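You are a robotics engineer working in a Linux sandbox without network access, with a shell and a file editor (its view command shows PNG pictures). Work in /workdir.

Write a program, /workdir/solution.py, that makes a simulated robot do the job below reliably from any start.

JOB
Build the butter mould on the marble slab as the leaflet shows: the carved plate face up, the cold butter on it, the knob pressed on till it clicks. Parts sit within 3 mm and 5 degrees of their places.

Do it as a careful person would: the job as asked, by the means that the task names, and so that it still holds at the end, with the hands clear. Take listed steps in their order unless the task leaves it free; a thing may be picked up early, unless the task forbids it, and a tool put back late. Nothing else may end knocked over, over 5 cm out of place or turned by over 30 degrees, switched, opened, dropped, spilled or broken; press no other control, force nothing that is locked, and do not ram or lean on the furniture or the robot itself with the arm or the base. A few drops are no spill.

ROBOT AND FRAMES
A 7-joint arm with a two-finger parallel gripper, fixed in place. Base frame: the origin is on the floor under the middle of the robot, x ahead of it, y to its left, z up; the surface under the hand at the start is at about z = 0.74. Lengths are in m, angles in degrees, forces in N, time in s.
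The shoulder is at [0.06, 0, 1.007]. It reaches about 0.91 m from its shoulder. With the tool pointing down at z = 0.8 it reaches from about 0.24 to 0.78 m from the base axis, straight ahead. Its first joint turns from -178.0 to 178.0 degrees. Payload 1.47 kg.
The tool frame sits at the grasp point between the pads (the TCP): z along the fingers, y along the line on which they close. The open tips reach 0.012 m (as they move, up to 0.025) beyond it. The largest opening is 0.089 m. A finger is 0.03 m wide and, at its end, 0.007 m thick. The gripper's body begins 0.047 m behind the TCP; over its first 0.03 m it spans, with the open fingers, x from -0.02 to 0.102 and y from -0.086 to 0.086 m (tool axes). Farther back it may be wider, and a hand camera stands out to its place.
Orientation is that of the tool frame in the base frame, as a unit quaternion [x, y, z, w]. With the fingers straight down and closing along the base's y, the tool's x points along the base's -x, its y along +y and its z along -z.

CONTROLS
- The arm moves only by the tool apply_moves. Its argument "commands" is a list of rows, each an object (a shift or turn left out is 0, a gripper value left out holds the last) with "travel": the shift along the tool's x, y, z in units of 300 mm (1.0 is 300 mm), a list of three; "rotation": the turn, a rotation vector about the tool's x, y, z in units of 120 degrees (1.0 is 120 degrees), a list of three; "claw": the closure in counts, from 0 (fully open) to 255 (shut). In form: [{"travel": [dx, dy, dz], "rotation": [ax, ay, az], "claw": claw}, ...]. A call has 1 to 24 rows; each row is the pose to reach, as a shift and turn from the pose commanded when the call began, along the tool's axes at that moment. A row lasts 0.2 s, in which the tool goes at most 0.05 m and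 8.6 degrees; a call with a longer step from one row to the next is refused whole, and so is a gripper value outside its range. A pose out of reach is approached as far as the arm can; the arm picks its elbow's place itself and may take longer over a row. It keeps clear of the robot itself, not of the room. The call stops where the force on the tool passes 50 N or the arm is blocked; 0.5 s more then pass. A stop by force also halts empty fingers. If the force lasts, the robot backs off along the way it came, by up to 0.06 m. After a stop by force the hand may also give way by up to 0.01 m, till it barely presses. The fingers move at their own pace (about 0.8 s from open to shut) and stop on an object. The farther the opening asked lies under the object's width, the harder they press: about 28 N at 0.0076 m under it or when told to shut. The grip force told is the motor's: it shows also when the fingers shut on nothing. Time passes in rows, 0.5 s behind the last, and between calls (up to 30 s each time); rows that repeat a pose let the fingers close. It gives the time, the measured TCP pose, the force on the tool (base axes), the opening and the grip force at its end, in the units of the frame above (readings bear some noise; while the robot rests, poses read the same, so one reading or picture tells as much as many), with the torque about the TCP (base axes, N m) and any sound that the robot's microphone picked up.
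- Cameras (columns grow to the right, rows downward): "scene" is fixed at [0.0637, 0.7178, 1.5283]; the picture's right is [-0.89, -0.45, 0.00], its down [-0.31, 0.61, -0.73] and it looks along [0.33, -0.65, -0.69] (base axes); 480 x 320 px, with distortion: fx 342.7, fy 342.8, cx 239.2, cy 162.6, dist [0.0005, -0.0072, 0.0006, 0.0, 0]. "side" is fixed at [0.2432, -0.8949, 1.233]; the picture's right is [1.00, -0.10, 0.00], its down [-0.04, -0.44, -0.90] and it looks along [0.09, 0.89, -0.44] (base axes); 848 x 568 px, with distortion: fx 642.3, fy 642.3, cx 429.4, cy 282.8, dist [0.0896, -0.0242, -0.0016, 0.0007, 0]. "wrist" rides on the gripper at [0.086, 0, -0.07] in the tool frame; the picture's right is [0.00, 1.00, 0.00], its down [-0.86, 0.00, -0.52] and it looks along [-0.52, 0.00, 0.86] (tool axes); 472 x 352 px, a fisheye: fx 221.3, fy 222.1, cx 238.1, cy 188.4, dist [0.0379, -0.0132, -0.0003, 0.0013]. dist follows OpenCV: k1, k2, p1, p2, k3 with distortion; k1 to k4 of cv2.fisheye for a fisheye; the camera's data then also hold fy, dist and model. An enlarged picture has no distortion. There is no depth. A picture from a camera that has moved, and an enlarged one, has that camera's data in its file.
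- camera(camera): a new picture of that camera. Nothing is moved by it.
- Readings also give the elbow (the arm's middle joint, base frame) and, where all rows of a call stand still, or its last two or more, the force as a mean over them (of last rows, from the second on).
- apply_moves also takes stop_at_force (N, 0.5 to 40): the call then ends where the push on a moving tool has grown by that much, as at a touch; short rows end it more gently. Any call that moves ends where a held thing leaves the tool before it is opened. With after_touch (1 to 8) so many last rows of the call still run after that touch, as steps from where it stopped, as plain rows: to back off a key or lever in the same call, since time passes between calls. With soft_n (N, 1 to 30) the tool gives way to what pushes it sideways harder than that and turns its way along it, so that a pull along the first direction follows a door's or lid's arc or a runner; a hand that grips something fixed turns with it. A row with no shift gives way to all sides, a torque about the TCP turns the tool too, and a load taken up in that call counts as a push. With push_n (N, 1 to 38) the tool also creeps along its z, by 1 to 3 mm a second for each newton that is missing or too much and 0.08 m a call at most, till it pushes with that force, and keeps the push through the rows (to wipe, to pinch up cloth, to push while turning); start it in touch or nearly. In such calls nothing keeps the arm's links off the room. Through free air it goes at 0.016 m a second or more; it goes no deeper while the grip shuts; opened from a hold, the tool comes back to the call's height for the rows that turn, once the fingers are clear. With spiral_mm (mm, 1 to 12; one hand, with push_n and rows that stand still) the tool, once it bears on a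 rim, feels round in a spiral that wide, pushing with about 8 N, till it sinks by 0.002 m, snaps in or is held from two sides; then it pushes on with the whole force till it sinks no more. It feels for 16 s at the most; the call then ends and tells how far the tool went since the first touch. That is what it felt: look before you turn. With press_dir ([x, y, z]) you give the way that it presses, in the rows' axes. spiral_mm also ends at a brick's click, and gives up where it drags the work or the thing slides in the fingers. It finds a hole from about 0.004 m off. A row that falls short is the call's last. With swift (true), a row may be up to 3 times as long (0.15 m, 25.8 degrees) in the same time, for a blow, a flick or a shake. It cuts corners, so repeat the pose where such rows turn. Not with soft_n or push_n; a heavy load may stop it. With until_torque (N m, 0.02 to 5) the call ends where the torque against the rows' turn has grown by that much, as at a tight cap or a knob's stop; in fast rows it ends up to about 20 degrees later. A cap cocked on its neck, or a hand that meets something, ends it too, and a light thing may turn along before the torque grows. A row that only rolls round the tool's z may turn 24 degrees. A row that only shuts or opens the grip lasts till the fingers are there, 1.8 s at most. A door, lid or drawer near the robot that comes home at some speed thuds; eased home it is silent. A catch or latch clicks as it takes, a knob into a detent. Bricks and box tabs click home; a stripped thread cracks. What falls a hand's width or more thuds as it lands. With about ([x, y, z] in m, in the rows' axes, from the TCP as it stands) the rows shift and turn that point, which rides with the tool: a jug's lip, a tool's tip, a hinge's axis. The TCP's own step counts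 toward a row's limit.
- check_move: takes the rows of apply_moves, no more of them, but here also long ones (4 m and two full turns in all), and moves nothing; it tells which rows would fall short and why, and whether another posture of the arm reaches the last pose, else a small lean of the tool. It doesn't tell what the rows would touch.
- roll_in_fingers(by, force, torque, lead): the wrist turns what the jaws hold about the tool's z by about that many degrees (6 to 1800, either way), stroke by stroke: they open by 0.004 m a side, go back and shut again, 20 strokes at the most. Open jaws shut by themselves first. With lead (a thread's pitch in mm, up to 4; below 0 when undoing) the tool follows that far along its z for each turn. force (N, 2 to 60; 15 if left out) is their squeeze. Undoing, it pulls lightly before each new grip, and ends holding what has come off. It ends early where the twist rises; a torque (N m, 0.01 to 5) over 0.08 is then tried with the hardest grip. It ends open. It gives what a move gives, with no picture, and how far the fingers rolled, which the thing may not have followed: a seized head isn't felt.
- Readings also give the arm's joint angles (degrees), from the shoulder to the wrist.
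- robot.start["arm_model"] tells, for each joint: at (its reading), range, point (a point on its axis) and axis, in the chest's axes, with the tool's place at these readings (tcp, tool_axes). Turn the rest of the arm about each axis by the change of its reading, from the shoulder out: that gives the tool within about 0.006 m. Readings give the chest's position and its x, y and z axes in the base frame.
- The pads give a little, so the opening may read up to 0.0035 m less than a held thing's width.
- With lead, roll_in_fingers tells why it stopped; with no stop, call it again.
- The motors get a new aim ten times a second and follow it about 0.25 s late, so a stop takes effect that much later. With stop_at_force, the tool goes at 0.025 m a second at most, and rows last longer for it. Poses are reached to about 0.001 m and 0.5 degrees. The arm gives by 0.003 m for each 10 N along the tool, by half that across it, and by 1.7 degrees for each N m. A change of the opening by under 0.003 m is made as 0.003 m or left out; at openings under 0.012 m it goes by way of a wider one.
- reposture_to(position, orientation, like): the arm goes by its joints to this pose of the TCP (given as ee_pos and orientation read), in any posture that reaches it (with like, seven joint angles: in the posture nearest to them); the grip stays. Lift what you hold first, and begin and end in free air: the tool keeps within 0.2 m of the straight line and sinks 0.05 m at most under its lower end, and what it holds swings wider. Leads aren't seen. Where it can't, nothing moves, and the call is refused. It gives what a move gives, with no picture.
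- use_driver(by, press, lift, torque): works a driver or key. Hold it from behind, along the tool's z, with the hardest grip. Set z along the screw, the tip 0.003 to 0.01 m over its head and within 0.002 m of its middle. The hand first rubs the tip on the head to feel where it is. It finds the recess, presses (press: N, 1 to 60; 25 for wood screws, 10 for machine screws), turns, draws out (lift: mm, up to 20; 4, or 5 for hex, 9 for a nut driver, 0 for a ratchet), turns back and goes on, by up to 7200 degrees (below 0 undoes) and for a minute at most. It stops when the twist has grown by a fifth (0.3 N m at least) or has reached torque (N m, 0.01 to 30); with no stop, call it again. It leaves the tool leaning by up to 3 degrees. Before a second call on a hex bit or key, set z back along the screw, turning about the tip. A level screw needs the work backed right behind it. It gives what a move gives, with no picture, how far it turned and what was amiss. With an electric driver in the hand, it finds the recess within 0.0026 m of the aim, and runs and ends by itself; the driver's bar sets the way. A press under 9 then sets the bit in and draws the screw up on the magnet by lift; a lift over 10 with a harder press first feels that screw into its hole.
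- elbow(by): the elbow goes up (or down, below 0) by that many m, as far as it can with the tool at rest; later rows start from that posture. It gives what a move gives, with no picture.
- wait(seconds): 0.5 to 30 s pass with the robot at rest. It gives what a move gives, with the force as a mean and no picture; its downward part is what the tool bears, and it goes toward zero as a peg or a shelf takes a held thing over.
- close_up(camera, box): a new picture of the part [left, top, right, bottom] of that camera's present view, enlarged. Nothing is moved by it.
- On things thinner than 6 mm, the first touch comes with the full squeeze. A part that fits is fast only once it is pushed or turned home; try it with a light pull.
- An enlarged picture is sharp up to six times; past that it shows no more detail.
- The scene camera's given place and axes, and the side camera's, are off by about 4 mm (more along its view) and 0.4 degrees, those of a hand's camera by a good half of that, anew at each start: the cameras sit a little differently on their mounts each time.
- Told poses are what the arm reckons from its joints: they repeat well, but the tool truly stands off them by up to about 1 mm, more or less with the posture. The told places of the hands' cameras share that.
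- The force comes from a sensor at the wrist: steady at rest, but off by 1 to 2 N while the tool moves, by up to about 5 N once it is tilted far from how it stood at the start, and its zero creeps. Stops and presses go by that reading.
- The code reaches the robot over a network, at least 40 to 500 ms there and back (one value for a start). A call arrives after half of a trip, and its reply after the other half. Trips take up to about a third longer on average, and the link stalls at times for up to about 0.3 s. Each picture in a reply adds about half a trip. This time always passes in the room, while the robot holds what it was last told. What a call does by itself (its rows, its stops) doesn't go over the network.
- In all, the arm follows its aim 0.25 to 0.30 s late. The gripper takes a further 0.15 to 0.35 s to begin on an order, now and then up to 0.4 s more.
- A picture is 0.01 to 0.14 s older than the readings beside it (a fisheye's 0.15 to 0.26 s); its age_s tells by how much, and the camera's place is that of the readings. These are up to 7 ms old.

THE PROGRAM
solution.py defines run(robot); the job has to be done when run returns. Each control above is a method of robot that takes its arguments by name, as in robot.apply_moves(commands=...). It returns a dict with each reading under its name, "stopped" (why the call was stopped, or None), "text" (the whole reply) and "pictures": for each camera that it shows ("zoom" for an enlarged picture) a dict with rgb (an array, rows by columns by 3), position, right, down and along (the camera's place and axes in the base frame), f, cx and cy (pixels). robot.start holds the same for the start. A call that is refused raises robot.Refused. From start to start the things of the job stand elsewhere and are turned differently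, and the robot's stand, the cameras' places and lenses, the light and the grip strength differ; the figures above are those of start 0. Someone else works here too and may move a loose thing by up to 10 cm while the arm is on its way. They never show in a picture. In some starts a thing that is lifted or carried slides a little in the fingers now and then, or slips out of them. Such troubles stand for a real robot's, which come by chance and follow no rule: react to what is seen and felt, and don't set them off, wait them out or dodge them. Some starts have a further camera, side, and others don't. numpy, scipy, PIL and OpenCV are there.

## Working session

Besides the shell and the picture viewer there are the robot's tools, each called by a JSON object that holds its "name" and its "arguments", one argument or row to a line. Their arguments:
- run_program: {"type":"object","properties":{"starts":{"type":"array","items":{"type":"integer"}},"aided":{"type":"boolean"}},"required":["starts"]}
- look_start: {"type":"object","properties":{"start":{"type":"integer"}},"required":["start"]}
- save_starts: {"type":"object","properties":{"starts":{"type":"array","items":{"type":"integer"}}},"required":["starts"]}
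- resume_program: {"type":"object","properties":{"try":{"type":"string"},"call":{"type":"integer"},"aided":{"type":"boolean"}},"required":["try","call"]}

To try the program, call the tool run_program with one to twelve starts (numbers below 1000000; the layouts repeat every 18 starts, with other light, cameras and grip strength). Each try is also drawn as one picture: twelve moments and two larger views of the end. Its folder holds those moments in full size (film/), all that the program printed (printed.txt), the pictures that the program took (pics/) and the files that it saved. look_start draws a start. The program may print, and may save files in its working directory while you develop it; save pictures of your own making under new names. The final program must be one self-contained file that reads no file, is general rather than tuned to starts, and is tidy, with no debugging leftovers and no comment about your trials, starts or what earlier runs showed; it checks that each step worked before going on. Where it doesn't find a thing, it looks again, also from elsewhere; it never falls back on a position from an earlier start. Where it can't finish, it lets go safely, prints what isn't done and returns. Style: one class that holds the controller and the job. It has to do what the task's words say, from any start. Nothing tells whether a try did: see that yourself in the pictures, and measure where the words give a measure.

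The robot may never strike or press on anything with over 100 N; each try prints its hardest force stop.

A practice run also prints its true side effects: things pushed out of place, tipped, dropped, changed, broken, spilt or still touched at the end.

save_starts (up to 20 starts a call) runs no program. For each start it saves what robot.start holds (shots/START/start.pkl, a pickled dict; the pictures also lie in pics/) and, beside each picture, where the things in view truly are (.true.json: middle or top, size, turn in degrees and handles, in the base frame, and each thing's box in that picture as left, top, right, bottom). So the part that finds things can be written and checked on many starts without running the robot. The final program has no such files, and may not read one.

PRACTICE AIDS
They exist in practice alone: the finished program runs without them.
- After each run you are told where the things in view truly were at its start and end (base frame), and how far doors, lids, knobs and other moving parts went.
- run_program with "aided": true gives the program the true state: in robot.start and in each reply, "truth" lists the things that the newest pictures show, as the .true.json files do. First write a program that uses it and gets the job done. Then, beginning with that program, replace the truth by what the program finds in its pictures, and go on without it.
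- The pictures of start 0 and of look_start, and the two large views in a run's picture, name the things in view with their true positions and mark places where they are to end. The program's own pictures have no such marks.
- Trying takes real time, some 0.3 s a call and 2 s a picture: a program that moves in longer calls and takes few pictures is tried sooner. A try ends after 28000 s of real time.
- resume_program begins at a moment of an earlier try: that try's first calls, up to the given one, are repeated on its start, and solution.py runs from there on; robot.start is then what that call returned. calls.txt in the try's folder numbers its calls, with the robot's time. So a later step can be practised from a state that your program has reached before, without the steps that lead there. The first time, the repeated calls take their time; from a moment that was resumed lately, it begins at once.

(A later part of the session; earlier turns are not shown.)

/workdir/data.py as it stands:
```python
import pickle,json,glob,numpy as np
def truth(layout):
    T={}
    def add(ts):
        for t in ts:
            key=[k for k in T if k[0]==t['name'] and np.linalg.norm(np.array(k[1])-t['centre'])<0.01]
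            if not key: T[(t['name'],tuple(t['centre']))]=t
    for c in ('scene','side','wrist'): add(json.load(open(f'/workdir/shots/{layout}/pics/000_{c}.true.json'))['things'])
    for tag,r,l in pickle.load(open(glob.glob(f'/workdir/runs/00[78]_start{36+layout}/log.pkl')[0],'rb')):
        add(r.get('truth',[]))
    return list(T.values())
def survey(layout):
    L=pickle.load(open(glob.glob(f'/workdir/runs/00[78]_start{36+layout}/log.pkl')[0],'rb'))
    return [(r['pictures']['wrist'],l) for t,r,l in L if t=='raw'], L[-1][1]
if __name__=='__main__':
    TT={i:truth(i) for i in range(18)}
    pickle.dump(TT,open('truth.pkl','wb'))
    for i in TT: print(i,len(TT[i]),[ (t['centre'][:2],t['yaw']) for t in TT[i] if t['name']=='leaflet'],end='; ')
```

```bash
cd /workdir && cat src/d_arm.py src/e_plan.py
```

```text
    # ------------------------------------------------------------------ the arm

    def read(self, reply):
        """Keeps the readings of a reply and tells whether its call ran to the end."""
        self.reply, self.opening = reply, reply["width"]
        self.tool = self.pose(reply["ee_pos"], Rotation.from_quat(reply["orientation"]).as_rotvec())
        if self.held is not None and (reply["finger_force"] < 1.0 or self.opening < self.held.width - 5 * MM):
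            self.missing.append(self.thing(self.held.kind, self.tool @ self.held.pose))
            self.held = None
            raise InterruptedError(f"the {self.missing[-1].kind} slipped out of the fingers")
        return reply["stopped"] is None

    def commanded(self):
        """The pose that is commanded now. The joints stick, so the readings scatter about it."""
        step = self.between(self.aim, self.tool)
        if np.linalg.norm(step[:3]) > 2.5 * MM or np.linalg.norm(step[3:]) > 1.2 * DEG:
            return self.tool
        return self.aim @ self.pose(0.4 * step[:3], 0.4 * step[3:])

    def follow(self, poses, **options):
        """Takes the tool through poses that lie a row apart; False if it was stopped."""
        poses = [*poses, poses[-1]]
        for first in range(0, len(poses), 20):
            start, batch = self.commanded(), poses[first:first + 20]
            steps = [self.between(start, pose) for pose in batch]
            rows = [{"travel": (step[:3] / 0.3).tolist(), "rotation": (step[3:] / (120 * DEG)).tolist()}
                    for step in steps]
            self.aim = batch[-1]
            if not self.read(self.robot.apply_moves(commands=rows, **options)):
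                self.log("stopped", self.reply["stopped"][:50], self.reply["ee_pos"], self.reply["contact_force"])  #DBG
                self.aim = self.raised(self.aim, self.tool[2, 3] - self.aim[2, 3])
                return False
        return True

    def glide(self, target, pace=0.015, **options):
        """Moves the tool in a straight line, by pace (m) a row."""
        start = self.commanded()
        step = self.between(start, target)
        count = 1 + int(max(np.linalg.norm(step[:3]) / pace, np.linalg.norm(step[3:]) / (5 * DEG)))
        return self.follow([start @ self.pose(step[:3] * k / count, step[3:] * k / count)
                            for k in range(1, count + 1)], **options)

    def lift(self, height, pace=0.015):
        return self.glide(self.raised(self.commanded(), height), pace)

    def grip(self, opening):
        claw = int(round(255 * np.clip(1 - opening / FULL_OPENING, 0, 1)))
        self.read(self.robot.apply_moves(commands=[{"claw": claw}] * 2))

    def polar(self, tool):
        """A tool pose as radius, azimuth, height, heading against the azimuth, and lean."""
        x, y = tool[:2, 3] - self.shoulder[:2]
        azimuth, heading = np.arctan2(y, x), self.yaw(tool) + np.pi
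        lean = self.between(self.hand_pose(tool[:3, 3], heading), tool)[3:]
        return np.r_[np.hypot(x, y), azimuth, tool[2, 3], self.wrapped(heading - azimuth), lean]

    def from_polar(self, polar):
        radius, azimuth, height, heading = polar[:4]
        x, y = self.shoulder[:2] + radius * np.array([np.cos(azimuth), np.sin(azimuth)])
        return self.hand_pose((x, y, height), azimuth + heading) @ self.pose(turn=polar[4:])

    def posture(self, tool):
        """The joint angles (degrees) that reach a tool pose with the elbow on top, or None."""
        arm = self.robot.start["arm_model"]
        home = self.pose(arm["tcp"])
        home[:3, :3] = np.transpose(arm["tool_axes"])
        _, azimuth, _, heading = self.polar(tool)[:4] / DEG
        angles, free = np.array([azimuth, 10, 0, 110, 0, 60, -heading]), [0, 1, 3, 4, 5, 6]
        for _ in range(30):
            chain, axes, points = self.pose(self.chest), [], []
            for axis, point, turn in zip(np.array(arm["axis"]), arm["point"], (angles - arm["at"]) * DEG):
                axes.append(chain[:3, :3] @ axis)
                points.append(self.apply(chain, point))
                chain = chain @ self.pose(point, axis * turn) @ self.pose(np.negative(point))
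            reached = chain @ home
            error = self.between(reached, tool).reshape(2, 3) @ reached[:3, :3].T * [[1], [0.2]]
            if np.linalg.norm(error) < 0.5 * MM:
                low, high = np.transpose(arm["range"])
                bent = angles[5] > 12
                return angles if bent and ((angles > low + 5) & (angles < high - 5)).all() else None
            jacobian = np.hstack([np.cross(axes, reached[:3, 3] - points), 0.2 * np.array(axes)])[free].T
            step = jacobian.T @ np.linalg.solve(jacobian @ jacobian.T + 1e-4 * np.eye(6), error.ravel()) / DEG
            angles[free] += step * min(1, 20 / np.abs(step).max())
        return None

    def reachable(self, tool):
        """Whether the arm reaches a tool pose with something to spare."""
        polar = self.polar(tool)
        polar[0] += 0.008 if polar[0] > 0.4 else -0.008
        return polar[0] > 0.17 and self.posture(self.from_polar(polar)) is not None

    # ------------------------------------------------------------------ ways through the air

    def obstacles(self, *but):
        return [thing for thing in [self.mould, *self.things]
                if thing is not None and not any(thing is other for other in but)]

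    def clearance(self, tool, points, things):
        """The gap between points in the tool frame and things; a wall may rise behind the counter."""
        points = self.apply(tool, points)
        far = points[np.linalg.norm(points[:, :2] - self.shoulder[:2], axis=1) > WALL_DISTANCE]
        return self.gap(points, things) if self.on_counter(far).all() else 0.0

    @staticmethod
    def cells(points):
        return np.clip(np.asarray(points)[..., :2] / CELL + CELLS / 2, 0, CELLS - 1).astype(np.int32)

    def relief(self, things):
        """A map of how high things stand over the counter, by row y and column x."""
        heights = np.ones((CELLS, CELLS), np.float32)
        cv2.circle(heights, self.cells(self.shoulder).tolist(), int(WALL_DISTANCE / CELL), 0, -1)
        cv2.fillConvexPoly(heights, self.cells(self.counter), 0)
        boxes = [box for thing in things for box in self.corners(thing)]
        for box in sorted(boxes, key=lambda box: box[:, 2].max()):
            cv2.fillConvexPoly(heights, cv2.convexHull(self.cells(box)), box[:, 2].max() - TABLE_Z)
        return heights

    @staticmethod
    def lengths(way, lever=0.1):
        """The distance along polar poses; a turn counts as the way of a point on a lever."""
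        step = np.diff(way, axis=0)
        shift = np.linalg.norm([step[:, 0], way[1:, 0] * step[:, 1], step[:, 2]], axis=0)
        turn = np.abs(step[:, 1] + step[:, 3]) + np.linalg.norm(step[:, 4:], axis=1)
        return np.r_[0, np.cumsum(np.maximum(shift, lever * turn) + 1e-9)]

    def ways(self, start, goal):
        """Costs and polar poses of bent ways between two polar poses, each as low as things allow."""
        heights = cv2.dilate(self.relief(self.obstacles()), cv2.getStructuringElement(cv2.MORPH_ELLIPSE, (7, 7)))
        fingers, body = self.hand_points(self.opening)
        points = np.vstack([fingers[::3], body[::2]])
        room = np.full(len(points), HAND_ROOM)
        if self.held is None:
            heights = np.maximum(heights, TALLEST)
        else:
            load = self.apply(self.held.pose, self.skin(self.models[self.held.kind].bulk, 15 * MM))
            points, room = np.vstack([points, load]), np.r_[room, np.full(len(load), PART_ROOM)]
        span = self.lengths(np.array([start, goal]))[-1]
        share = np.linspace(0, 1, 12 + int(span / 0.012))[:, None]
        line, bow, wave = start + share * (goal - start), np.sin(np.pi * share), np.sin(2 * np.pi * share)
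        upright = self.hand_pose((0, 0, 0), 0)
        leaning = np.array([self.apply(upright @ self.pose(turn=polar[4:]), points) for polar in line])
        flat, needed = leaning[..., 0] + 1j * leaning[..., 1], TABLE_Z + room - leaning[..., 2]
        for number, bend in enumerate(self.trials[:40 if self.held is None else 160]):
            way, size = line.copy(), min(0.4 * span + 0.02, 0.2) * (0.4, 1.0)[number % 2]
            way[:, :2] += (bend[:2] * bow + 0.4 * bend[2:4] * wave) * (size, 2 * size)
            way[:, 3:4] += bend[4] * bow * (goal[3] - start[3]) / 3
            places = complex(*self.shoulder[:2]) + way[:, :1] * np.exp(1j * way[:, 1:2])
            cells = self.cells((places + flat * np.exp(1j * (way[:, 1:2] + way[:, 3:4])))[..., None].view(float))
            least = np.maximum((heights[cells[..., 1], cells[..., 0]] + needed).max(1), min(start[2], goal[2]))
            least[[0, -1]] = np.maximum(least[[0, -1]], (start[2], goal[2]))
            way[:, 2] = 0
            marks = self.lengths(way)
            way[:, 2] = (least - 1.5 * np.maximum(np.abs(marks - marks[:, None]) - 0.015, 0)).max(1)
            toll = 1 + ((way[:, 2] + leaning[..., 2].min(1) - TABLE_Z) / 0.03) ** 2
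            if self.held is not None:
                toll += 8 * ~self.on_counter(places.view(float), 0.07)
            if way[:, 0].min() > 0.17:
                yield np.diff(marks) @ toll[1:], way

    def route(self, target):
        """Tool poses, a row apart, that lead over and round all things to a target, or None."""
        start, goal = self.polar(self.commanded()), self.polar(target)
        pace = 0.04 if self.held is None else 0.02
        for _, way in sorted(self.ways(start, goal), key=lambda option: option[0])[:40]:
            if all(self.posture(self.from_polar(polar)) is not None for polar in [*way[::6], way[-1]]):
                poses = []
                for leg in (np.array([start, way[0]]), way, np.array([way[-1], goal])):
                    marks = self.lengths(leg, pace / (7 * DEG))
                    poses += [self.from_polar([np.interp(mark, marks, column) for column in leg.T])
                              for mark in np.linspace(0, marks[-1], 2 + int(marks[-1] / pace))[1:]]
                return poses
        return None

    def travel(self, target):
        """Takes the tool to a pose by a free way; False if there is none or it was stopped."""
        poses = self.route(target)
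        if poses is None:
            self.log("no route", target[:3, 3])  #DBG
            return False
        if not self.follow(poses):
            return False
        if abs(self.reply["joint angles"][2]) > 40:
            self.read(self.robot.elbow(by=0.2))
            self.log("elbow", self.reply["joint angles"], self.reply["stopped"])  #DBG
        return np.linalg.norm(self.tool[:3, 3] - target[:3, 3]) < 0.015

    def take_posture(self, target):
        """Rises well over all things and goes by the joints to a high pose, elbow on top."""
        polar = self.polar(self.tool)
        polar[[0, 2]] = min(polar[0], 0.55), max(polar[2], SURVEY_Z - 0.07)
        self.glide(self.from_polar(polar), 0.04)
        self.read(self.robot.reposture_to(
            position=target[:3, 3].tolist(), like=self.posture(target).tolist(),
            orientation=Rotation.from_matrix(target[:3, :3]).as_quat().tolist()))

    # ------------------------------------------------------------------ looking

    def look(self):
        return self.make_view(self.robot.camera(camera="wrist")["pictures"]["wrist"])

    def look_at(self, *things):
        """An enlarged view of things, or the whole view where they fill it."""
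        points = np.vstack([self.apply(thing.pose, self.models[thing.kind].points) for thing in things])
        camera = self.tool @ self.mount @ self.mount_fix
        pixels = self.pixels(self.lens, self.apply(np.linalg.inv(camera), points))
        size = self.lens["rgb"].shape[1::-1]
        low, high = np.clip(pixels.min(0) - 14, 0, size), np.clip(pixels.max(0) + 14, 0, size)
        if (high - low).max() > 0.65 * size[0] or (high - low).min() < 24:
            return self.look()
        box = [int(value) for value in (*low, *high)]
        return self.make_view(self.robot.close_up(camera="wrist", box=box)["pictures"]["zoom"])

    def viewpoint(self, point, distance, heading):
        """The tool pose, fingers down, from which the camera looks at a point."""
        tool = self.hand_pose((0, 0, 0), heading)
        tool[:3, 3] = point - self.apply(tool @ self.mount, (0, 0, distance))
        return tool

    def sweep(self, skew):
        """Views of the counter from two arcs high above it."""
        grid = self.grid(self.shoulder - 0.6, self.shoulder + 0.6, 0.02, 0.0).reshape(-1, 3)
        near = grid[self.on_counter(grid) & (np.linalg.norm((grid - self.shoulder)[:, :2], axis=1) < 0.6)]
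        x, y, _ = near.mean(0) - self.shoulder
        spots = [(0.57, angle) for angle in range(-57, 58, 19)] + [(0.32, angle) for angle in range(56, -57, -28)]
        views = []
        for radius, angle in spots:
            camera = self.from_polar([radius, np.arctan2(y, x) + (angle + skew) * DEG, SURVEY_Z,
                                      (90 - 3 * skew) * DEG, 0, 12 * DEG, 0])
            tool = camera @ self.pose(-self.mount[:3, 3])
            if not views:
                self.take_posture(tool)
            elif not self.travel(tool):
                continue
            views.append(self.look())
        return views

    def circle(self, point, headings, distance, subject=None):
        """Views of a point from several sides, enlarged on a subject if one is given."""
        azimuth, views = self.polar(self.pose(point))[1], []
        hand = np.vstack(self.hand_points(self.opening))
        for heading in headings if self.polar(self.tool)[3] > 0 else headings[::-1]:
            for farther, inward in sorted(itertools.product((0, 0.05, 0.1), (0, 0.04, 0.08, 0.12, 0.17, -0.05)),
                                          key=lambda change: np.abs(change).sum()):
                polar = self.polar(self.viewpoint(point, distance + farther, azimuth + heading * DEG))
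                tool = self.from_polar(polar - (inward, 0, 0, 0, 0, 0, 0))
                if self.reachable(tool) and self.clearance(tool, hand, self.obstacles()) > 0.03 and self.travel(tool):
                    views.append(self.look() if subject is None else self.look_at(subject))
                    break
        return views

    def calibrate(self, views):
        """Finds how the camera truly sits on its mount, from views all round the slab."""
        close = self.circle(self.apply(self.mould.pose, (0, 0, SIZE["slab"][2] * MM)), ALL_ROUND, 0.27, self.mould)
        for some, reach in ((views, 5 * MM), (views + close, 4 * MM), (views + close, 2 * MM), (views + close, 2 * MM)):
            level = self.pose((*self.mould.pose[:2, 3], TABLE_Z), (0, 0, self.yaw(self.mould.pose)))
            self.mould.pose = self.fit("mould", level, some, (10, 10, 0.3, 0.1, 0.1, 3), self.things,
                                       reach, fit_mount=True).pose
        self.log("calibrated", len(close), self.mmdeg(self.mount_fix), self.mmdeg(self.mould.pose))  #DBG

    def survey(self):
        """Finds the slab and all loose things; looks again from elsewhere while parts are missing."""
        wanted = {kind: count - sum(part.kind == kind for part in self.built) for kind, count in LOOSE.items()}
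        wanted = {kind: count for kind, count in wanted.items() if count}
        views = []
        for skew in (0, 9, -9):
            views += self.sweep(skew)
            self.counter = self.find_counter(views)
            corners = self.counter.min(0), self.counter.max(0)
            if self.mould is None:
                large = self.detect({"slab": 1, "leaflet": 1}, views, *corners)
                slabs = [thing for thing in large if thing.kind == "slab"]
                if not slabs:
                    continue
                self.things = [thing for thing in large if thing.kind == "leaflet"]
                self.build_mould()
                self.mould = self.thing("mould", slabs[0].pose)
                self.calibrate(views)
            leaflets = [thing for thing in self.things if thing.kind == "leaflet"]
            self.things = leaflets + self.detect(wanted, views, *corners, [self.mould, *leaflets])
            self.log("survey", *[f"{t.kind}:{t.rating:.2f}@{t.pose[0, 3]:.3f},{t.pose[1, 3]:.3f}" for t in self.things])  #DBG
            if all(sum(thing.kind == kind for thing in self.things) == count
                   for kind, count in wanted.items() if kind in ORDER):
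                return
        if self.mould is None:
            raise RuntimeError("the slab was not found")


    # ------------------------------------------------------------------ planning

    def seat_between(self, x):
        """The seat across both sides, at their grooves or holes that lie near x (mm) on the slab."""
        a, b = (self.apply(side.seat, (x * MM * np.sign(side.seat[0, 0]), 0, 0))
                for side in self.built if side.kind == "side")
        dx, dy, _ = (a - b) * np.sign(a[1] - b[1])
        return self.pose((*(a + b)[:2] / 2, SIZE["slab"][2] * MM), (0, 0, np.arctan2(dy, dx)))

    def seats(self, kind):
        """The places of the parts of a kind in the slab's frame, by the parts as they sit."""
        floor = self.pose((0, 0, SIZE["slab"][2] * MM))
        if kind == "plate":
            return [floor]
        if kind == "butter":
            return [self.raised(floor, SIZE["plate"][2] * MM)]
        if kind == "side":
            return [floor @ self.pose(turn=(0, 0, turn)) @ self.pose((0, PIN_Y * MM, 0)) for turn in (0, np.pi)]
        if kind == "end":
            return [self.seat_between(x) for x in (-GROOVE_X, GROOVE_X)]
        if kind == "staple":
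            return [self.raised(self.seat_between(x), (SIZE["side"][2] - STAPLE_LEG) * MM) for x in (-HOLE_X, HOLE_X)]
        if kind == "block":
            sides, ends = ([part.seat for part in self.built if part.kind == k] for k in ("side", "end"))
            return [self.pose((np.mean(ends, axis=0)[0, 3], np.mean(sides, axis=0)[1, 3],
                               floor[2, 3] + (SIZE["plate"][2] + SIZE["butter"][2]) * MM),
                              (0, 0, np.mean([np.arctan(side[1, 0] / side[0, 0]) for side in sides])))]
        return [self.pose(self.apply(part.seat, (0, 0, SIZE["block"][2] * MM)))
                for part in self.built if part.kind == "block"]

    @staticmethod
    def turns(kind):
        """The turns about its upright axis that leave a part looking the same."""
        return np.arange(0, 360, {"side": 360, "knob": 30}.get(kind, 180)) * DEG

    def slots(self, kind):
        """The free seats of a kind, each with every turn in which a part may sit there."""
        taken = [part.number for part in self.built if part.kind == kind]
        return [SimpleNamespace(kind=kind, number=number, turn=turn)
                for number in range(LOOSE[kind]) if number not in taken for turn in self.turns(kind)]

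    def goal(self, slot):
        """The pose in the base frame of a part that sits in a slot."""
        return self.mould.pose @ self.seats(slot.kind)[slot.number] @ self.pose(turn=(0, 0, slot.turn))

    def misfit(self, pose, slot):
        """How far (mm) a part's lower corners lie beside their places, and how high over them."""
        size = self.models[slot.kind].size * (slot.kind != "knob")
        corners = np.array([(-1, -1, 0), (-1, 1, 0), (1, -1, 0), (1, 1, 0)]) * size / 2
        error = (self.apply(np.linalg.inv(self.goal(slot)) @ pose, corners) - corners) / MM
        return np.abs(error[:, :2]).max(), error[:, 2].mean()

    def grasps(self, kind):
        """Costs and tool poses in the frame of an upright part that suit its seat, the cheapest first."""
        depth = self.tip_depth((SIZE[kind][1] - 2) * MM)
        grasps = []
        for heading, tilt, share in itertools.product(
                self.turns("knob" if kind == "knob" else "plate"), (0, 8, -8, 16, -16, 25, -25),
                (0, 0.5, -0.5, 1, -1) if OFF_MIDDLE[kind] else (0,)):
            tips = np.array([share * OFF_MIDDLE[kind], 0, TIPS[kind] + 15 * np.sin(abs(tilt) * DEG)]) * MM
            grasps.append((abs(tilt) / 8 + 1.5 * abs(share),
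                           self.hand_pose(tips, heading, tilt * DEG) @ self.pose((0, 0, -depth))))
        return sorted(grasps, key=lambda grasp: grasp[0])

    def awkwardness(self, tool, opening, things):
        """The cost of having the open hand at a pose and lifting it from there; inf if it can't be."""
        fingers, body = (min(self.clearance(tool, points, things), self.apply(tool, points)[:, 2].min() - TABLE_Z + spare) / MM
                         for points, spare in zip(self.hand_points(opening), (0, -5 * MM)))
        lifted = self.raised(tool, max(TABLE_Z + TALLEST + 0.045 - tool[2, 3], 0.05))
        if fingers < 0.9 or body < 3.0 or not (self.reachable(lifted) and self.reachable(tool)):
            return np.inf
        heading = abs(self.polar(tool)[3]) / DEG
        return max(0, 5 - fingers) + max(0, 15 - body) / 3 + max(0, heading - 120) / 40

    def hold(self, part, grasp, width):
        """A grasp with the opening that best suits the things round a part, and its cost."""
        cost, opening = min((self.awkwardness(part.pose @ grasp, width + 2 * margin * MM, self.obstacles(part))
                             + (9 - margin) / 5, width + 2 * margin * MM) for margin in (9, 6, 4))
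        return SimpleNamespace(part=part, grasp=grasp, width=width, opening=opening, cost=cost)

    def plan(self, part):
        """The cheapest hold in which an upright part can be taken and seated, with its slot, or None."""
        kind, best = part.kind, None
        width, others = SIZE[kind][1] * MM, self.obstacles(part, self.mould)
        fingers = self.hand_points(width + 6 * MM)[0]
        for cost, grasp in self.grasps(kind) if self.lean(part.pose) < 20 * DEG else ():
            if best is not None and cost >= best.cost:
                break
            hold = self.hold(part, grasp, width)
            for slot in self.slots(kind) if hold.cost < np.inf else ():
                tool = self.raised(self.goal(slot) @ grasp, RELEASE[kind] * MM)
                swing = abs(self.polar(tool)[3] - self.polar(part.pose @ grasp)[3])
                total = cost + hold.cost + 0.1 * swing + self.awkwardness(tool, width + 8 * MM, others)
                if (total < (np.inf if best is None else best.cost)
                        and self.clearance(tool, fingers, [self.mould]) > 0.5 * MM
                        and self.reachable(self.raised(tool, ENTRY[kind] * MM + 0.035))):
                    best = SimpleNamespace(hold=hold, slot=slot, cost=total)
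        return best
```

```bash
cd /workdir && cat src/g_job.py src/z_dev.py t8.py
```

```text
    # ------------------------------------------------------------------ taking and setting down

    def refit(self, part):
        """Corrects the pose of a loose part from a close view, and gives how far it was off."""
        views, others = [self.look_at(part)], [other for other in self.obstacles(part) if other.kind != "tile"]
        fitted = self.fit_loose(part.kind, part.pose, views, others, 8 * MM)
        fitted = self.fit_loose(part.kind, fitted.pose, views, others, 3 * MM)
        self.log("refit", part.kind, fitted.support, self.mmdeg(np.linalg.inv(part.pose) @ fitted.pose))  #DBG
        if fitted.support < 0.6:
            self.lose(part)
        moved = np.abs(self.corners(fitted) - self.corners(part)).max()
        part.pose = fitted.pose
        return moved

    def lose(self, part):
        """Breaks a step off because a loose part is not as it was seen."""
        self.things = self.obstacles(part, self.mould)
        self.missing.append(part)
        raise InterruptedError(f"the {part.kind} is not where it was")

    def depth(self, kind, in_hand):
        """How far the fingers have to draw back to be clear of a part between them."""
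        points = self.apply(in_hand, self.skin(self.models[kind].bulk, 5 * MM))
        return self.tip_depth(0.0) - points[np.abs(points[:, 0]) < 0.02, 2].min()

    def take(self, hold):
        """Closes the fingers on a loose part, lightly, and lifts it clear."""
        part, in_hand = hold.part, np.linalg.inv(hold.grasp)
        before = hold.grasp @ self.pose((0, 0, -self.depth(part.kind, in_hand) - 8 * MM))
        self.grip(hold.opening)
        hover = self.raised(part.pose @ before, 0.01)
        if not self.travel(self.raised(hover, max(0, TABLE_Z + TALLEST + 0.03 - hover[2, 3]))):
            raise InterruptedError(f"the way to the {part.kind} is not free")
        for _ in range(3):
            moved = self.refit(part)
            near = np.linalg.norm((part.pose @ before - self.tool)[:3, 3]) < 4 * MM
            if not self.glide(part.pose @ before, stop_at_force=4):
                self.lose(part)
            if near and moved < 3 * MM:
                break
        if not self.glide(part.pose @ hold.grasp, 0.004, stop_at_force=4):
            self.lose(part)
        self.grip(hold.width + 2.5 * MM)
        self.grip(hold.width - (BUTTER_GRIP if part.kind == "butter" else LIGHT_GRIP) * MM)
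        self.log("grip", self.opening / MM, self.reply["finger_force"])  #DBG
        self.held = SimpleNamespace(kind=part.kind, pose=in_hand, width=hold.width)
        if not (abs(self.opening - hold.width + MM) < 3.5 * MM and self.sight_held([self.look()], (0,))):
            self.held = None
            self.grip(hold.opening)
            self.lose(part)
        self.things = self.obstacles(part, self.mould)

    def sight_held(self, views, slides=(0, 7, 14, 21)):
        """Corrects the pose of the held part, which may have slid down (mm); False if it is not seen."""
        kind, in_hand = self.held.kind, self.held.pose
        axes = np.abs(in_hand[:3, :3].T)
        spread = np.r_[axes @ (5, 2, 5), axes @ (0.5, 5, 0.8)]
        if kind == "butter":
            kind = "squeezed butter"
            self.models[kind] = self.build_model("butter", axes[:, 1] * ((self.held.width - self.opening) / MM + 0.7))
        elif kind == "knob":
            spread[3:] = 3, 3, 0.1
        guesses = [self.raised(self.tool @ in_hand, -slide * MM) for slide in slides]
        fitted = self.best_fit(kind, guesses, views, spread)
        self.log("held", fitted.support, self.mmdeg(np.linalg.inv(guesses[0]) @ fitted.pose))  #DBG
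        if fitted.support > 0.5:
            self.held.pose = np.linalg.inv(self.tool) @ fitted.pose
        return fitted.support > 0.5

    def let_go(self):
        """Opens the fingers a little, draws them back and gives the part as it was left."""
        held, self.held = self.held, None
        part = self.thing(held.kind, self.tool @ held.pose)
        self.things.append(part)
        self.grip(held.width + 8 * MM)
        self.glide(self.commanded() @ self.pose((0, 0, -self.depth(held.kind, held.pose) - 0.02)), 0.008)
        return part

    # ------------------------------------------------------------------ seating

    def sight_mould(self, views, others, mates=()):
        """Corrects the pose of the mould and the seats of some kinds of its parts from close views."""
        fitted = self.best_fit("mould", [self.mould.pose], views, (3, 3, 1, 0.15, 0.15, 1), others, 4 * MM)
        self.log("mould", fitted.support, self.mmdeg(np.linalg.inv(self.mould.pose) @ fitted.pose))  #DBG
        if fitted.support < 0.45:
            raise InterruptedError("the mould is not as it was")
        self.mould.pose = fitted.pose
        for member in self.built:
            if member.kind in mates:
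                fitted = self.fit_member(member, views, others, (0.7, 0.7, 0.2, 0.3, 0.1, 0.4), 1.5 * MM)
                if fitted.support > 0.45:
                    member.seat = np.linalg.inv(self.mould.pose) @ fitted.pose
        self.build_mould()

    def fit_member(self, member, views, others, spread, reach):
        others = others + [self.thing(part.kind, self.mould.pose @ part.seat) for part in self.built if part is not member]
        return self.fit(member.kind, self.mould.pose @ member.seat, views, spread, others, reach)

    def sight(self, slot):
        """Measures the held part and the mould in the same views."""
        part = self.thing(slot.kind, self.tool @ self.held.pose)
        views = [self.look(), self.look_at(part, self.thing(slot.kind, self.goal(slot)))]
        if not self.sight_held(views):
            raise InterruptedError(f"the {slot.kind} is not seen in the fingers")
        part.pose = self.tool @ self.held.pose
        self.sight_mould(views, [part, *self.things], MATES.get(slot.kind, ()))

    def seating(self, slot, *offset):
        """The tool pose that has the held part at an offset (mm) from its seat."""
        return self.goal(slot) @ self.pose(np.multiply(offset, MM)) @ np.linalg.inv(self.held.pose)

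    def lower(self, slot, aside, force):
        """Lowers the held part till it bears or the fingers near the mould; gives its misfit."""
        fingers = self.hand_points(self.opening + 4 * MM)[0]
        lowest = next(height for height in np.arange(-2.5, 100, 0.5)
                      if self.gap(self.apply(self.seating(slot, *aside, height), fingers), [self.mould]) > 1.2 * MM)
        self.glide(self.seating(slot, *aside, lowest), 0.004, stop_at_force=force)
        self.log("lowered", lowest, *self.misfit(self.tool @ self.held.pose, slot), self.reply["contact_force"])  #DBG
        return self.misfit(self.tool @ self.held.pose, slot)

    def insert(self, slot):
        """Brings the held part into its seat, far enough to be let go."""
        kind = slot.kind
        if not self.travel(self.seating(slot, 0, 16 * (kind == "side"), ENTRY[kind] + PART_ROOM / MM)):
            raise InterruptedError("the way to the mould is not free")
        self.sight(slot)
        if kind != "butter":
            self.grip(self.held.width - FIRM_GRIP * MM)
        for attempt in range(12):
            aside = self.trials[attempt, :2] * 0.12 * attempt * (ENTRY[kind] > 0)
            self.glide(self.seating(slot, *aside, ENTRY[kind] + 4), 0.005, stop_at_force=6)
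            off, height = self.lower(slot, aside, 3)
            if RELEASE[kind] + 1 < height < ENTRY[kind] - 1:
                off, height = self.lower(slot, aside, 30 if kind == "knob" else 8)
            self.clicked |= "click" in self.reply["text"]
            if height > RELEASE[kind] + 1.5:
                self.sight(slot)
                off, height = self.misfit(self.tool @ self.held.pose, slot)
            if height <= RELEASE[kind] + 1.5 and (ENTRY[kind] > 0 or off < 0.6 * LEEWAY[kind] + 0.03 * attempt):
                return
        self.lift((ENTRY[kind] + 10 - height) * MM, 0.005)
        raise InterruptedError(f"the {kind} does not go in")

    def inspect(self, part, slot):
        """Measures a part that was let go in a slot against the mould."""
        goal = self.goal(slot)
        views = [self.look(), self.look_at(self.thing(part.kind, goal))]
        self.sight_mould(views, self.things)
        goal = self.goal(slot)
        spread = (2, 2, 2, 1, 1.5, 1.5) if ENTRY[part.kind] else (2, 2, 0.3, 0.2, 0.2, 1.5)
        guesses = [self.raised(goal, height * MM) for height in np.arange(0, RELEASE[part.kind] + 2, 5)]
        fitted = self.best_fit(part.kind, guesses, views, spread, self.obstacles(part), 4 * MM)
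        self.log("inspect", part.kind, fitted.support, self.mmdeg(np.linalg.inv(goal) @ fitted.pose))  #DBG
        if fitted.support < 0.55:
            self.lose(part)
        part.pose = fitted.pose

    def push_home(self, part, slot):
        """Presses a part that has entered its seat down with the shut fingers."""
        top = self.raised(part.pose, self.models[part.kind].size[2]) @ self.pose((0.025 * (part.kind == "block"), 0, 0))
        self.grip(0.0)
        tools = [self.hand_pose(top[:3, 3] + self.tip_depth(0.0) * UP, self.yaw(top) + turn) for turn in self.turns("knob")]
        tool = min(tools, key=lambda tool: self.awkwardness(self.raised(tool, 0.005), 0.0, self.obstacles(part)))
        if not self.travel(self.raised(tool, 0.015)):
            raise InterruptedError("the way to the mould is not free")
        depth = self.misfit(part.pose, slot)[1] * MM + (12 if part.kind == "knob" else 3) * MM
        self.glide(self.raised(tool, -depth), 0.003, stop_at_force=32 if part.kind == "knob" else 8)
        self.clicked |= "click" in self.reply["text"]
        self.log("pushed", self.reply["text"][-200:])  #DBG
        self.lift(0.03, 0.008)
        self.grip(0.05)
        self.inspect(part, slot)

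    def adopt(self, part):
        """Counts a loose part as built in if it sits in a slot, after pushing it home if need be."""
        kind = part.kind
        slot = min(self.slots(kind), key=lambda slot: self.misfit(part.pose, slot)[0])
        off, height = self.misfit(part.pose, slot)
        if self.lean(part.pose) < 8 * DEG and off < LEEWAY[kind] + 1 and (
                2.0 < height < ENTRY[kind] - 1 or kind == "knob" and height < ENTRY[kind] and not self.clicked):
            self.push_home(part, slot)
            off, height = self.misfit(part.pose, slot)
        if self.lean(part.pose) > 3 * DEG or off > LEEWAY[kind] or abs(height) > 2.0:
            return False
        self.things = self.obstacles(part, self.mould)
        self.built.append(SimpleNamespace(kind=kind, number=slot.number, seat=np.linalg.inv(self.mould.pose) @ part.pose))
        self.build_mould()
        self.log("BUILT", kind, off, height, self.clicked)  #DBG
        return True

    # ------------------------------------------------------------------ the job

    def on_slab(self, part):
        local = self.apply(np.linalg.inv(self.mould.pose), self.corners(part))
        return (np.abs(local[..., :2]) < self.models["slab"].size[:2] / 2).all(-1).any()

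    def advance(self, kind):
        """Takes the next step towards building in a part of a kind."""
        parts = [thing for thing in self.things if thing.kind == kind]
        parts = [part for part in parts if self.on_slab(part)] or parts
        if not parts:
            raise RuntimeError(f"the {kind} was not found")
        if any(self.adopt(part) for part in parts):
            return
        plans = [plan for plan in map(self.plan, parts) if plan is not None]
        if not plans:
            return self.rearrange(parts)
        plan = min(plans, key=lambda plan: plan.cost)
        self.log("PLAN", kind, plan.cost, self.mmdeg(plan.hold.grasp), plan.hold.opening, plan.slot.number, plan.slot.turn / DEG)  #DBG
        self.take(plan.hold)
        self.insert(plan.slot)
        self.inspect(self.let_go(), plan.slot)

    def run(self):
        try:
            self.counter = self.find_counter([self.make_view(picture) for picture in self.robot.start["pictures"].values()])
            self.survey()
            for _ in range(40):
                if len(self.built) == len(ORDER):
                    break
                self.advance(ORDER[len(self.built)])
        except (RuntimeError, InterruptedError, self.robot.Refused) as reason:
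            print(f"Not done: {', '.join(ORDER[len(self.built):])} ({reason}).")
        self.lift(0.08)


def run(robot):
    ButterMould(robot).run()


import pickle, time, traceback
class Tap:
    def __init__(s, robot):
        s.r = robot; s.start = robot.start; s.Refused = robot.Refused; s.calls = [("start", {}, s.pack(robot.start))]
    def pack(s, res):
        res = dict(res)
        res["pictures"] = {k: {**p, "rgb": cv2.imencode(".png", np.ascontiguousarray(p["rgb"]))[1]} for k, p in (res.get("pictures") or {}).items()}
        return res
    def __getattr__(s, name):
        def call(**kw):
            try:
                res = getattr(s.r, name)(**kw)
            except s.Refused as e:
                s.calls.append((name, kw, {"refused": str(e)})); raise
            s.calls.append((name, kw, s.pack(res)))
            return res
        return call
LOG = []
def _log(self, *a):
    def f(x):
        if isinstance(x, (float, np.floating)): return f"{x:.3g}"
        if isinstance(x, np.ndarray): return "[" + " ".join(f"{v:.2f}" for v in x.ravel()) + "]"
        return str(x)
    LOG.append(f"{len(getattr(self.robot, 'calls', [0])) - 1:4d} " + " ".join(f(x) for x in a))
ButterMould.log = _log
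ButterMould.mmdeg = lambda self, T: self.between(np.eye(4), T) / np.repeat([MM, DEG], 3)
def run(robot):
    tap = Tap(robot); t0 = time.process_time()
    try:
        ButterMould(tap).run()
    except Exception:
        LOG.append(traceback.format_exc()); print(traceback.format_exc()[-600:])
    finally:
        LOG.append(f"cpu {time.process_time() - t0:.0f}")
        open("log.txt", "w").write("\n".join(LOG) + "\n")
        pickle.dump(tap.calls, open("tap.pkl", "wb"))
from off import *
import data,sys,time
TT=pickle.load(open('truth.pkl','rb'))
for i in range(18):
    b=mk(i); V,_=data.survey(i); b.counter=b.find_counter([view(b,p,l) for p,l in V])
    things=[SimpleNamespace(kind=k,pose=P) for k,P in (tpose(b,t) for t in TT[i])]
    b.build_mould(); b.mould=SimpleNamespace(kind='mould',pose=[t for t in things if t.kind=='slab'][0].pose); b.things=[t for t in things if t.kind!='slab']
    out=[]; t0=time.time()
    for kind in ORDER:
        plans=[(b.plan(p),p) for p in b.things if p.kind==kind]
        ok=[x for x in plans if x[0]]
        if not ok:
            part=plans[0][1]; out.append(f'**{kind} NONE r={b.polar(part.pose)[0]:.2f}'); plan=SimpleNamespace(number=b.free_seats(kind)[0])
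        else:
            plan,part=min(ok,key=lambda x:x[0].cost)
            g=plan.grasp; tilt=np.degrees(np.arccos(-g[2,2]))
            b.opening=plan.opening; b.held=None; r1=b.route(b.raised(part.pose@g,.07))
            b.tool=b.raised(part.pose@g,.02); b.things=[t for t in b.things if t is not part]; b.held=SimpleNamespace(kind=kind,pose=np.linalg.inv(g)); b.opening=SIZE[kind][1]*MM
            r2=b.route(b.seating(plan,HOVER[kind])); b.tool=b.seating(plan,35); b.held=None
            out.append(f"{kind[:3]} {plan.cost:.1f}"+(f" t{tilt:.0f}" if tilt>1 else '')+(f" x{g[0,3]*1000:.0f}" if abs(g[0,3])>.001 and tilt<1 else '')+('' if r1 else ' **R1')+(f' h{max(p[2,3] for p in r2)*1000-740:.0f}' if r2 else ' **R2'))
        b.things=[t for t in b.things if t is not part]
        b.built.append(SimpleNamespace(kind=kind,number=plan.number,seat=b.seats(kind)[plan.number])); b.build_mould()
    print(i,f'{time.time()-t0:.0f}s',' | '.join(out),flush=True)
```

```bash
cd /workdir && cat off.py data.py tap.py calls.py t9.py; ls runs; ls runs/018*; ls runs/018*/* | head -30
```

```text
import numpy as np, cv2, pickle, glob
from scipy.spatial.transform import Rotation
src=''.join(open(f).read() for f in sorted(glob.glob('/workdir/src/[a-z]_*.py')))
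exec(compile(src,'all','exec'))
NAME={'marble slab':'slab','grooved side':'side','end board':'end','brass staple':'staple','carved plate':'plate','cold butter':'butter','pressing block':'block','wooden knob':'knob','leaflet':'leaflet','butter tile':'tile','staple rest':'rest'}
def mk(i=0):
    return ButterMould(SimpleNamespace(start=pickle.load(open(f'/workdir/shots/{i}/start.pkl','rb')),Refused=KeyError))
def view(b,pic,l):
    T=np.eye(4); T[:3,:3]=Rotation.from_quat(l['orientation']).as_matrix(); T[:3,3]=l['ee_pos']
    b.tool=T; b.opening=l['width']; return b.make_view(pic)
def tpose(b,t):
    k=NAME[t['name']]; yaw=t['yaw']+(90 if k in('end','staple') else 0)
    return k,b.pose([*t['centre'][:2],t['centre'][2]-t['size'][2]/2],[0,0,np.radians(yaw)])
def draw(b,v,things,sc=1,others=()):
    im=cv2.resize(v.picture['rgb'][...,::-1].copy(),None,fx=sc,fy=sc,interpolation=cv2.INTER_CUBIC)
    for t in things:
        model=b.models[t.kind]; camera=b.camera_pose(v); pose=t.pose
        to_eye=b.unit(b.apply(np.linalg.inv(pose),camera[:3,3])-model.points)
        facing=np.stack([(model.first*to_eye).sum(1),(model.second*to_eye).sum(1)]); both=facing.min(0)>0
        middle=b.unit(model.first+model.second); g=b.unit(np.cross(model.tangents,to_eye)); g*=np.sign((g*middle).sum(1))[:,None]
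        P=b.apply(pose,model.points+model.radii[:,None]*np.where(both[:,None],middle,g))
        w=np.where(both,model.crease,model.outline)*(facing.max(0)>0)
        u,ok=b.project(v,P); ok&=(w>0)&b.in_sight(v,P,[o for o in list(things)+list(others) if o is not t])&~b.hidden(P,camera[:3,3],pose,model.boxes,-.001)
        for p in u[ok]: cv2.circle(im,tuple(int(x) for x in ((p+.5)*sc-.5)*16),12,(255,0,255),-1,cv2.LINE_AA,4)
    return im
import pickle,json,glob,numpy as np
def truth(layout):
    T={}
    def add(ts):
        for t in ts:
            key=[k for k in T if k[0]==t['name'] and np.linalg.norm(np.array(k[1])-t['centre'])<0.01]
            if not key: T[(t['name'],tuple(t['centre']))]=t
    for c in ('scene','side','wrist'): add(json.load(open(f'/workdir/shots/{layout}/pics/000_{c}.true.json'))['things'])
    for tag,r,l in pickle.load(open(glob.glob(f'/workdir/runs/00[78]_start{36+layout}/log.pkl')[0],'rb')):
        add(r.get('truth',[]))
    return list(T.values())
def survey(layout):
    L=pickle.load(open(glob.glob(f'/workdir/runs/00[78]_start{36+layout}/log.pkl')[0],'rb'))
    return [(r['pictures']['wrist'],l) for t,r,l in L if t=='raw'], L[-1][1]
if __name__=='__main__':
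    TT={i:truth(i) for i in range(18)}
    pickle.dump(TT,open('truth.pkl','wb'))
    for i in TT: print(i,len(TT[i]),[ (t['centre'][:2],t['yaw']) for t in TT[i] if t['name']=='leaflet'],end='; ')
import pickle,cv2,glob,numpy as np,sys
def load(run):
    C=pickle.load(open(glob.glob(f'/workdir/runs/{run}*/tap.pkl')[0],'rb'))
    for n,k,r in C:
        for p in r.get('pictures',{}).values(): p['rgb']=cv2.imdecode(p['rgb'],cv2.IMREAD_COLOR)
    return C
def sheet(ims,cols=4,size=(472,400)):
    out=[]
    for t,im in ims:
        s=min(size[0]/im.shape[1],size[1]/im.shape[0]); im=cv2.resize(im,None,fx=s,fy=s,interpolation=cv2.INTER_AREA)
        c=np.zeros((size[1],size[0],3),np.uint8); c[:im.shape[0],:im.shape[1]]=im; cv2.putText(c,str(t),(4,18),0,.6,(0,255,255),2); out.append(c)
    cols=min(cols,len(out))
    while len(out)%cols: out.append(out[0]*0)
    cv2.imwrite('/workdir/v/a.png',np.vstack([np.hstack(out[i:i+cols]) for i in range(0,len(out),cols)]))
if __name__=='__main__':
    C=load(sys.argv[1]); ims=[]
    for a in sys.argv[2:]:
        lo,hi=map(int,a.split('-')) if '-' in a else (int(a),int(a))
        ims+=[(i,p['rgb'][...,::-1]) for i in range(lo,min(hi+1,len(C))) for p in C[i][2].get('pictures',{}).values()]
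    sheet(ims,size=(400,400))
import tap,sys
C=tap.load(sys.argv[1]); lo,hi=map(int,sys.argv[2].split('-')); name=sys.argv[3] if len(sys.argv)>3 else None
for i in range(lo,min(hi+1,len(C))):
    n,k,r=C[i]
    if 'ee_pos' in r: print(i,n[:5],r['t'],r['ee_pos'],r['contact_force'],r['wrist_torque'],r['width'],r['finger_force'],len(k.get('commands',[])),(r['stopped'] or '')[:48],[l for l in r['text'].split('\n') if 'sound' in l or 'hear' in l])
    else: print(i,n,r.get('refused',''))
    if name:
        for t in r.get('truth',[]):
            if name in t['name']: print('      ',t['centre'],t['yaw'],t['tilt'],t['foot_top_z'])
from off import *
import tap,sys,re
def last(C,i):
    while 'ee_pos' not in C[i][2]: i-=1
    return C[i][2]
def mount(run,b):
    m=re.search(r'calibrated \d+ \[(.*?)\]',open(glob.glob(f'/workdir/runs/{run}*/log.txt')[0]).read())
    v=np.array(m.group(1).split(),float)*np.repeat([MM,DEG],3); b.mount_fix=b.pose(v[:3],v[3:])
def V(b,C,i): return view(b,list(C[i][2]['pictures'].values())[0],last(C,i))
if __name__=='__main__':
    ims=[]
    for run,groups in (('015_start56',[(60,),(62,),(68,69),(71,72),(79,80)]),('015_start57',[(70,),(72,),(79,80),(82,83),(94,95)])):
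        C=tap.load(run); b=ButterMould(SimpleNamespace(start=C[0][2])); mount(run,b); V(b,C,next(i for i in range(1,20) if C[i][0]=="camera"))
        for g in groups:
            vs=[V(b,C,i) for i in g]; t=[t for t in C[g[0]][2]['truth'] if 'cold' in t['name']][0]; k,P=tpose(b,t); line=f"{run} {g} {t['tilt']} w={b.opening:.4f}"
            for size in ((99,47,42),(99,46,42),(99,45,42),(98,46,42)):
                SIZE['butter']=size; b.models['butter']=b.build_model('butter')
                f=b.fit('butter',P,vs,(5,5,5,5,5,5),(),6*MM); f=b.fit('butter',f.pose,vs,(5,5,5,5,5,5),(),2*MM)
                c=b.apply(f.pose,(0,0,.021))-t['centre']; line+=f" | {f.support:.2f} {(b.tool[:3,:3].T@c*1000).round(1)}"
                if size==(99,47,42) and run.endswith('56'): ims.append((g,draw(b,vs[-1],[f])))
            print(line)
    tap.sheet(ims,cols=3,size=(500,560))
002_start0
003_start0
004_start18
005_start0
006_start19
007_start36
007_start37
007_start38
007_start39
007_start40
007_start41
008_start42
008_start43
008_start44
008_start45
008_start46
008_start47
008_start48
008_start49
008_start50
008_start51
008_start52
008_start53
009_start2
010_start2
011_start2
012_start2
013_start2
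013_start54
013_start55
013_start56
013_start57
013_start58
013_start59
013_start60
014_start2
014_start54
014_start55
014_start58
014_start59
015_start56
015_start57
015_start60
016_start57
016_start58
016_start59
016_start60
017_start54
017_start55
017_start59
017_start60
018_start2
018_start54
018_start55
018_start58
018_start59
018_start60
runs/018_start2:
calls.txt
film
film.png
log.txt
pics
printed.txt
solution.py
tap.pkl

runs/018_start54:
calls.txt
film
film.png
log.txt
pics
printed.txt
solution.py
tap.pkl

runs/018_start55:
calls.txt
film
film.png
log.txt
pics
printed.txt
solution.py
tap.pkl

runs/018_start58:
calls.txt
film
film.png
log.txt
pics
printed.txt
solution.py
tap.pkl

runs/018_start59:
calls.txt
film
film.png
log.txt
pics
printed.txt
solution.py
tap.pkl

runs/018_start60:
calls.txt
film
film.png
log.txt
pics
printed.txt
solution.py
tap.pkl
runs/018_start2/calls.txt
runs/018_start2/film.png
runs/018_start2/log.txt
runs/018_start2/printed.txt
runs/018_start2/solution.py
runs/018_start2/tap.pkl
runs/018_start54/calls.txt
runs/018_start54/film.png
runs/018_start54/log.txt
runs/018_start54/printed.txt
runs/018_start54/solution.py
runs/018_start54/tap.pkl
runs/018_start55/calls.txt
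runs/018_start55/film.png
runs/018_start55/log.txt
runs/018_start55/printed.txt
runs/018_start55/solution.py
runs/018_start55/tap.pkl
runs/018_start58/calls.txt
runs/018_start58/film.png
runs/018_start58/log.txt
runs/018_start58/printed.txt
runs/018_start58/solution.py
runs/018_start58/tap.pkl
runs/018_start59/calls.txt
runs/018_start59/film.png
runs/018_start59/log.txt
runs/018_start59/printed.txt
runs/018_start59/solution.py
runs/018_start59/tap.pkl
```

{"name": "run_program", "arguments": {
  "starts": [56,57]
}}

```text
start 56: the program ran to its end; ended at 488 s after 259 calls; force stops 0; side effects: none; picture: runs/019_start56/film.png
truly, at the start (base frame, m): marble slab middle [0.529, -0.078, 0.761], turned 1.0 degrees; grooved side middle [0.486, 0.152, 0.773], turned 48.0 degrees; end board middle [0.599, 0.105, 0.773], turned -93.0 degrees; brass staple middle [0.551, -0.228, 0.752], turned 72.0 degrees; grooved side middle [0.439, 0.324, 0.773], turned 134.0 degrees; end board middle [0.575, 0.029, 0.773], turned -85.0 degrees; brass staple middle [0.654, -0.346, 0.752], turned -125.0 degrees; carved plate middle [0.445, -0.333, 0.746], turned 30.0 degrees; cold butter middle [0.411, -0.55, 0.766], turned 46.0 degrees; pressing block middle [0.544, -0.338, 0.756], turned -89.0 degrees; wooden knob middle [0.363, -0.231, 0.757], turned 168.0 degrees; leaflet middle [0.846, -0.01, 0.873], turned -83.0 degrees
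truly, at the end (base frame, m): marble slab middle [0.529, -0.078, 0.761], turned 1.0 degrees; grooved side middle [0.529, -0.043, 0.797], turned 0.0 degrees; end board middle [0.47, -0.078, 0.797], turned -179.0 degrees; brass staple middle [0.607, -0.078, 0.826], turned 0.0 degrees; grooved side middle [0.53, -0.113, 0.797], turned -179.0 degrees; end board middle [0.589, -0.077, 0.797], turned -179.0 degrees; brass staple middle [0.452, -0.079, 0.826], turned -180.0 degrees; carved plate middle [0.53, -0.078, 0.77], turned 1.0 degrees; cold butter middle [0.529, -0.078, 0.796], turned -179.0 degrees; pressing block middle [0.53, -0.078, 0.833], turned 1.0 degrees; wooden knob middle [0.53, -0.078, 0.859], turned -161.0 degrees; leaflet middle [0.846, -0.01, 0.873], turned -83.0 degrees

start 57: the program ran to its end; ended at 322 s after 183 calls; force stops 0; side effects: none; picture: runs/019_start57/film.png
truly, at the start (base frame, m): marble slab middle [0.446, 0.06, 0.761], turned 176.0 degrees; grooved side middle [0.332, 0.28, 0.773], turned 81.0 degrees; end board middle [0.563, 0.309, 0.773], turned -70.0 degrees; brass staple middle [0.411, -0.171, 0.752], turned -59.0 degrees; grooved side middle [0.577, 0.403, 0.773], turned 175.0 degrees; end board middle [0.458, 0.203, 0.773], turned -70.0 degrees; brass staple middle [0.343, -0.388, 0.756], turned -105.0 degrees; carved plate middle [0.31, -0.125, 0.746], turned 89.0 degrees; cold butter middle [0.669, -0.318, 0.761], turned 86.0 degrees; pressing block middle [0.538, -0.347, 0.756], turned 101.0 degrees; wooden knob middle [0.278, -0.237, 0.757], turned 69.0 degrees; leaflet middle [0.768, 0.017, 0.873], turned -77.0 degrees
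truly, at the end (base frame, m): marble slab middle [0.446, 0.06, 0.761], turned 176.0 degrees; grooved side middle [0.448, 0.095, 0.797], turned -4.0 degrees; end board middle [0.505, 0.057, 0.797], turned 176.0 degrees; brass staple middle [0.458, -0.165, 0.747], turned -69.0 degrees; grooved side middle [0.444, 0.025, 0.797], turned 176.0 degrees; end board middle [0.387, 0.064, 0.797], turned -4.0 degrees; brass staple middle [0.343, -0.388, 0.756], turned -105.0 degrees; carved plate middle [0.446, 0.06, 0.77], turned 176.0 degrees; cold butter middle [0.445, 0.061, 0.797], turned 176.0 degrees; pressing block middle [0.538, -0.347, 0.756], turned 101.0 degrees; wooden knob middle [0.278, -0.237, 0.757], turned 69.0 degrees; staple rest middle [0.46, -0.36, 0.751], turned -90.0 degrees; butter tile middle [0.358, -0.404, 0.743], turned -93.0 degrees; leaflet middle [0.768, 0.017, 0.873], turned -77.0 degrees
Not done: staple, staple, block, knob (the staple is not where it was).
```

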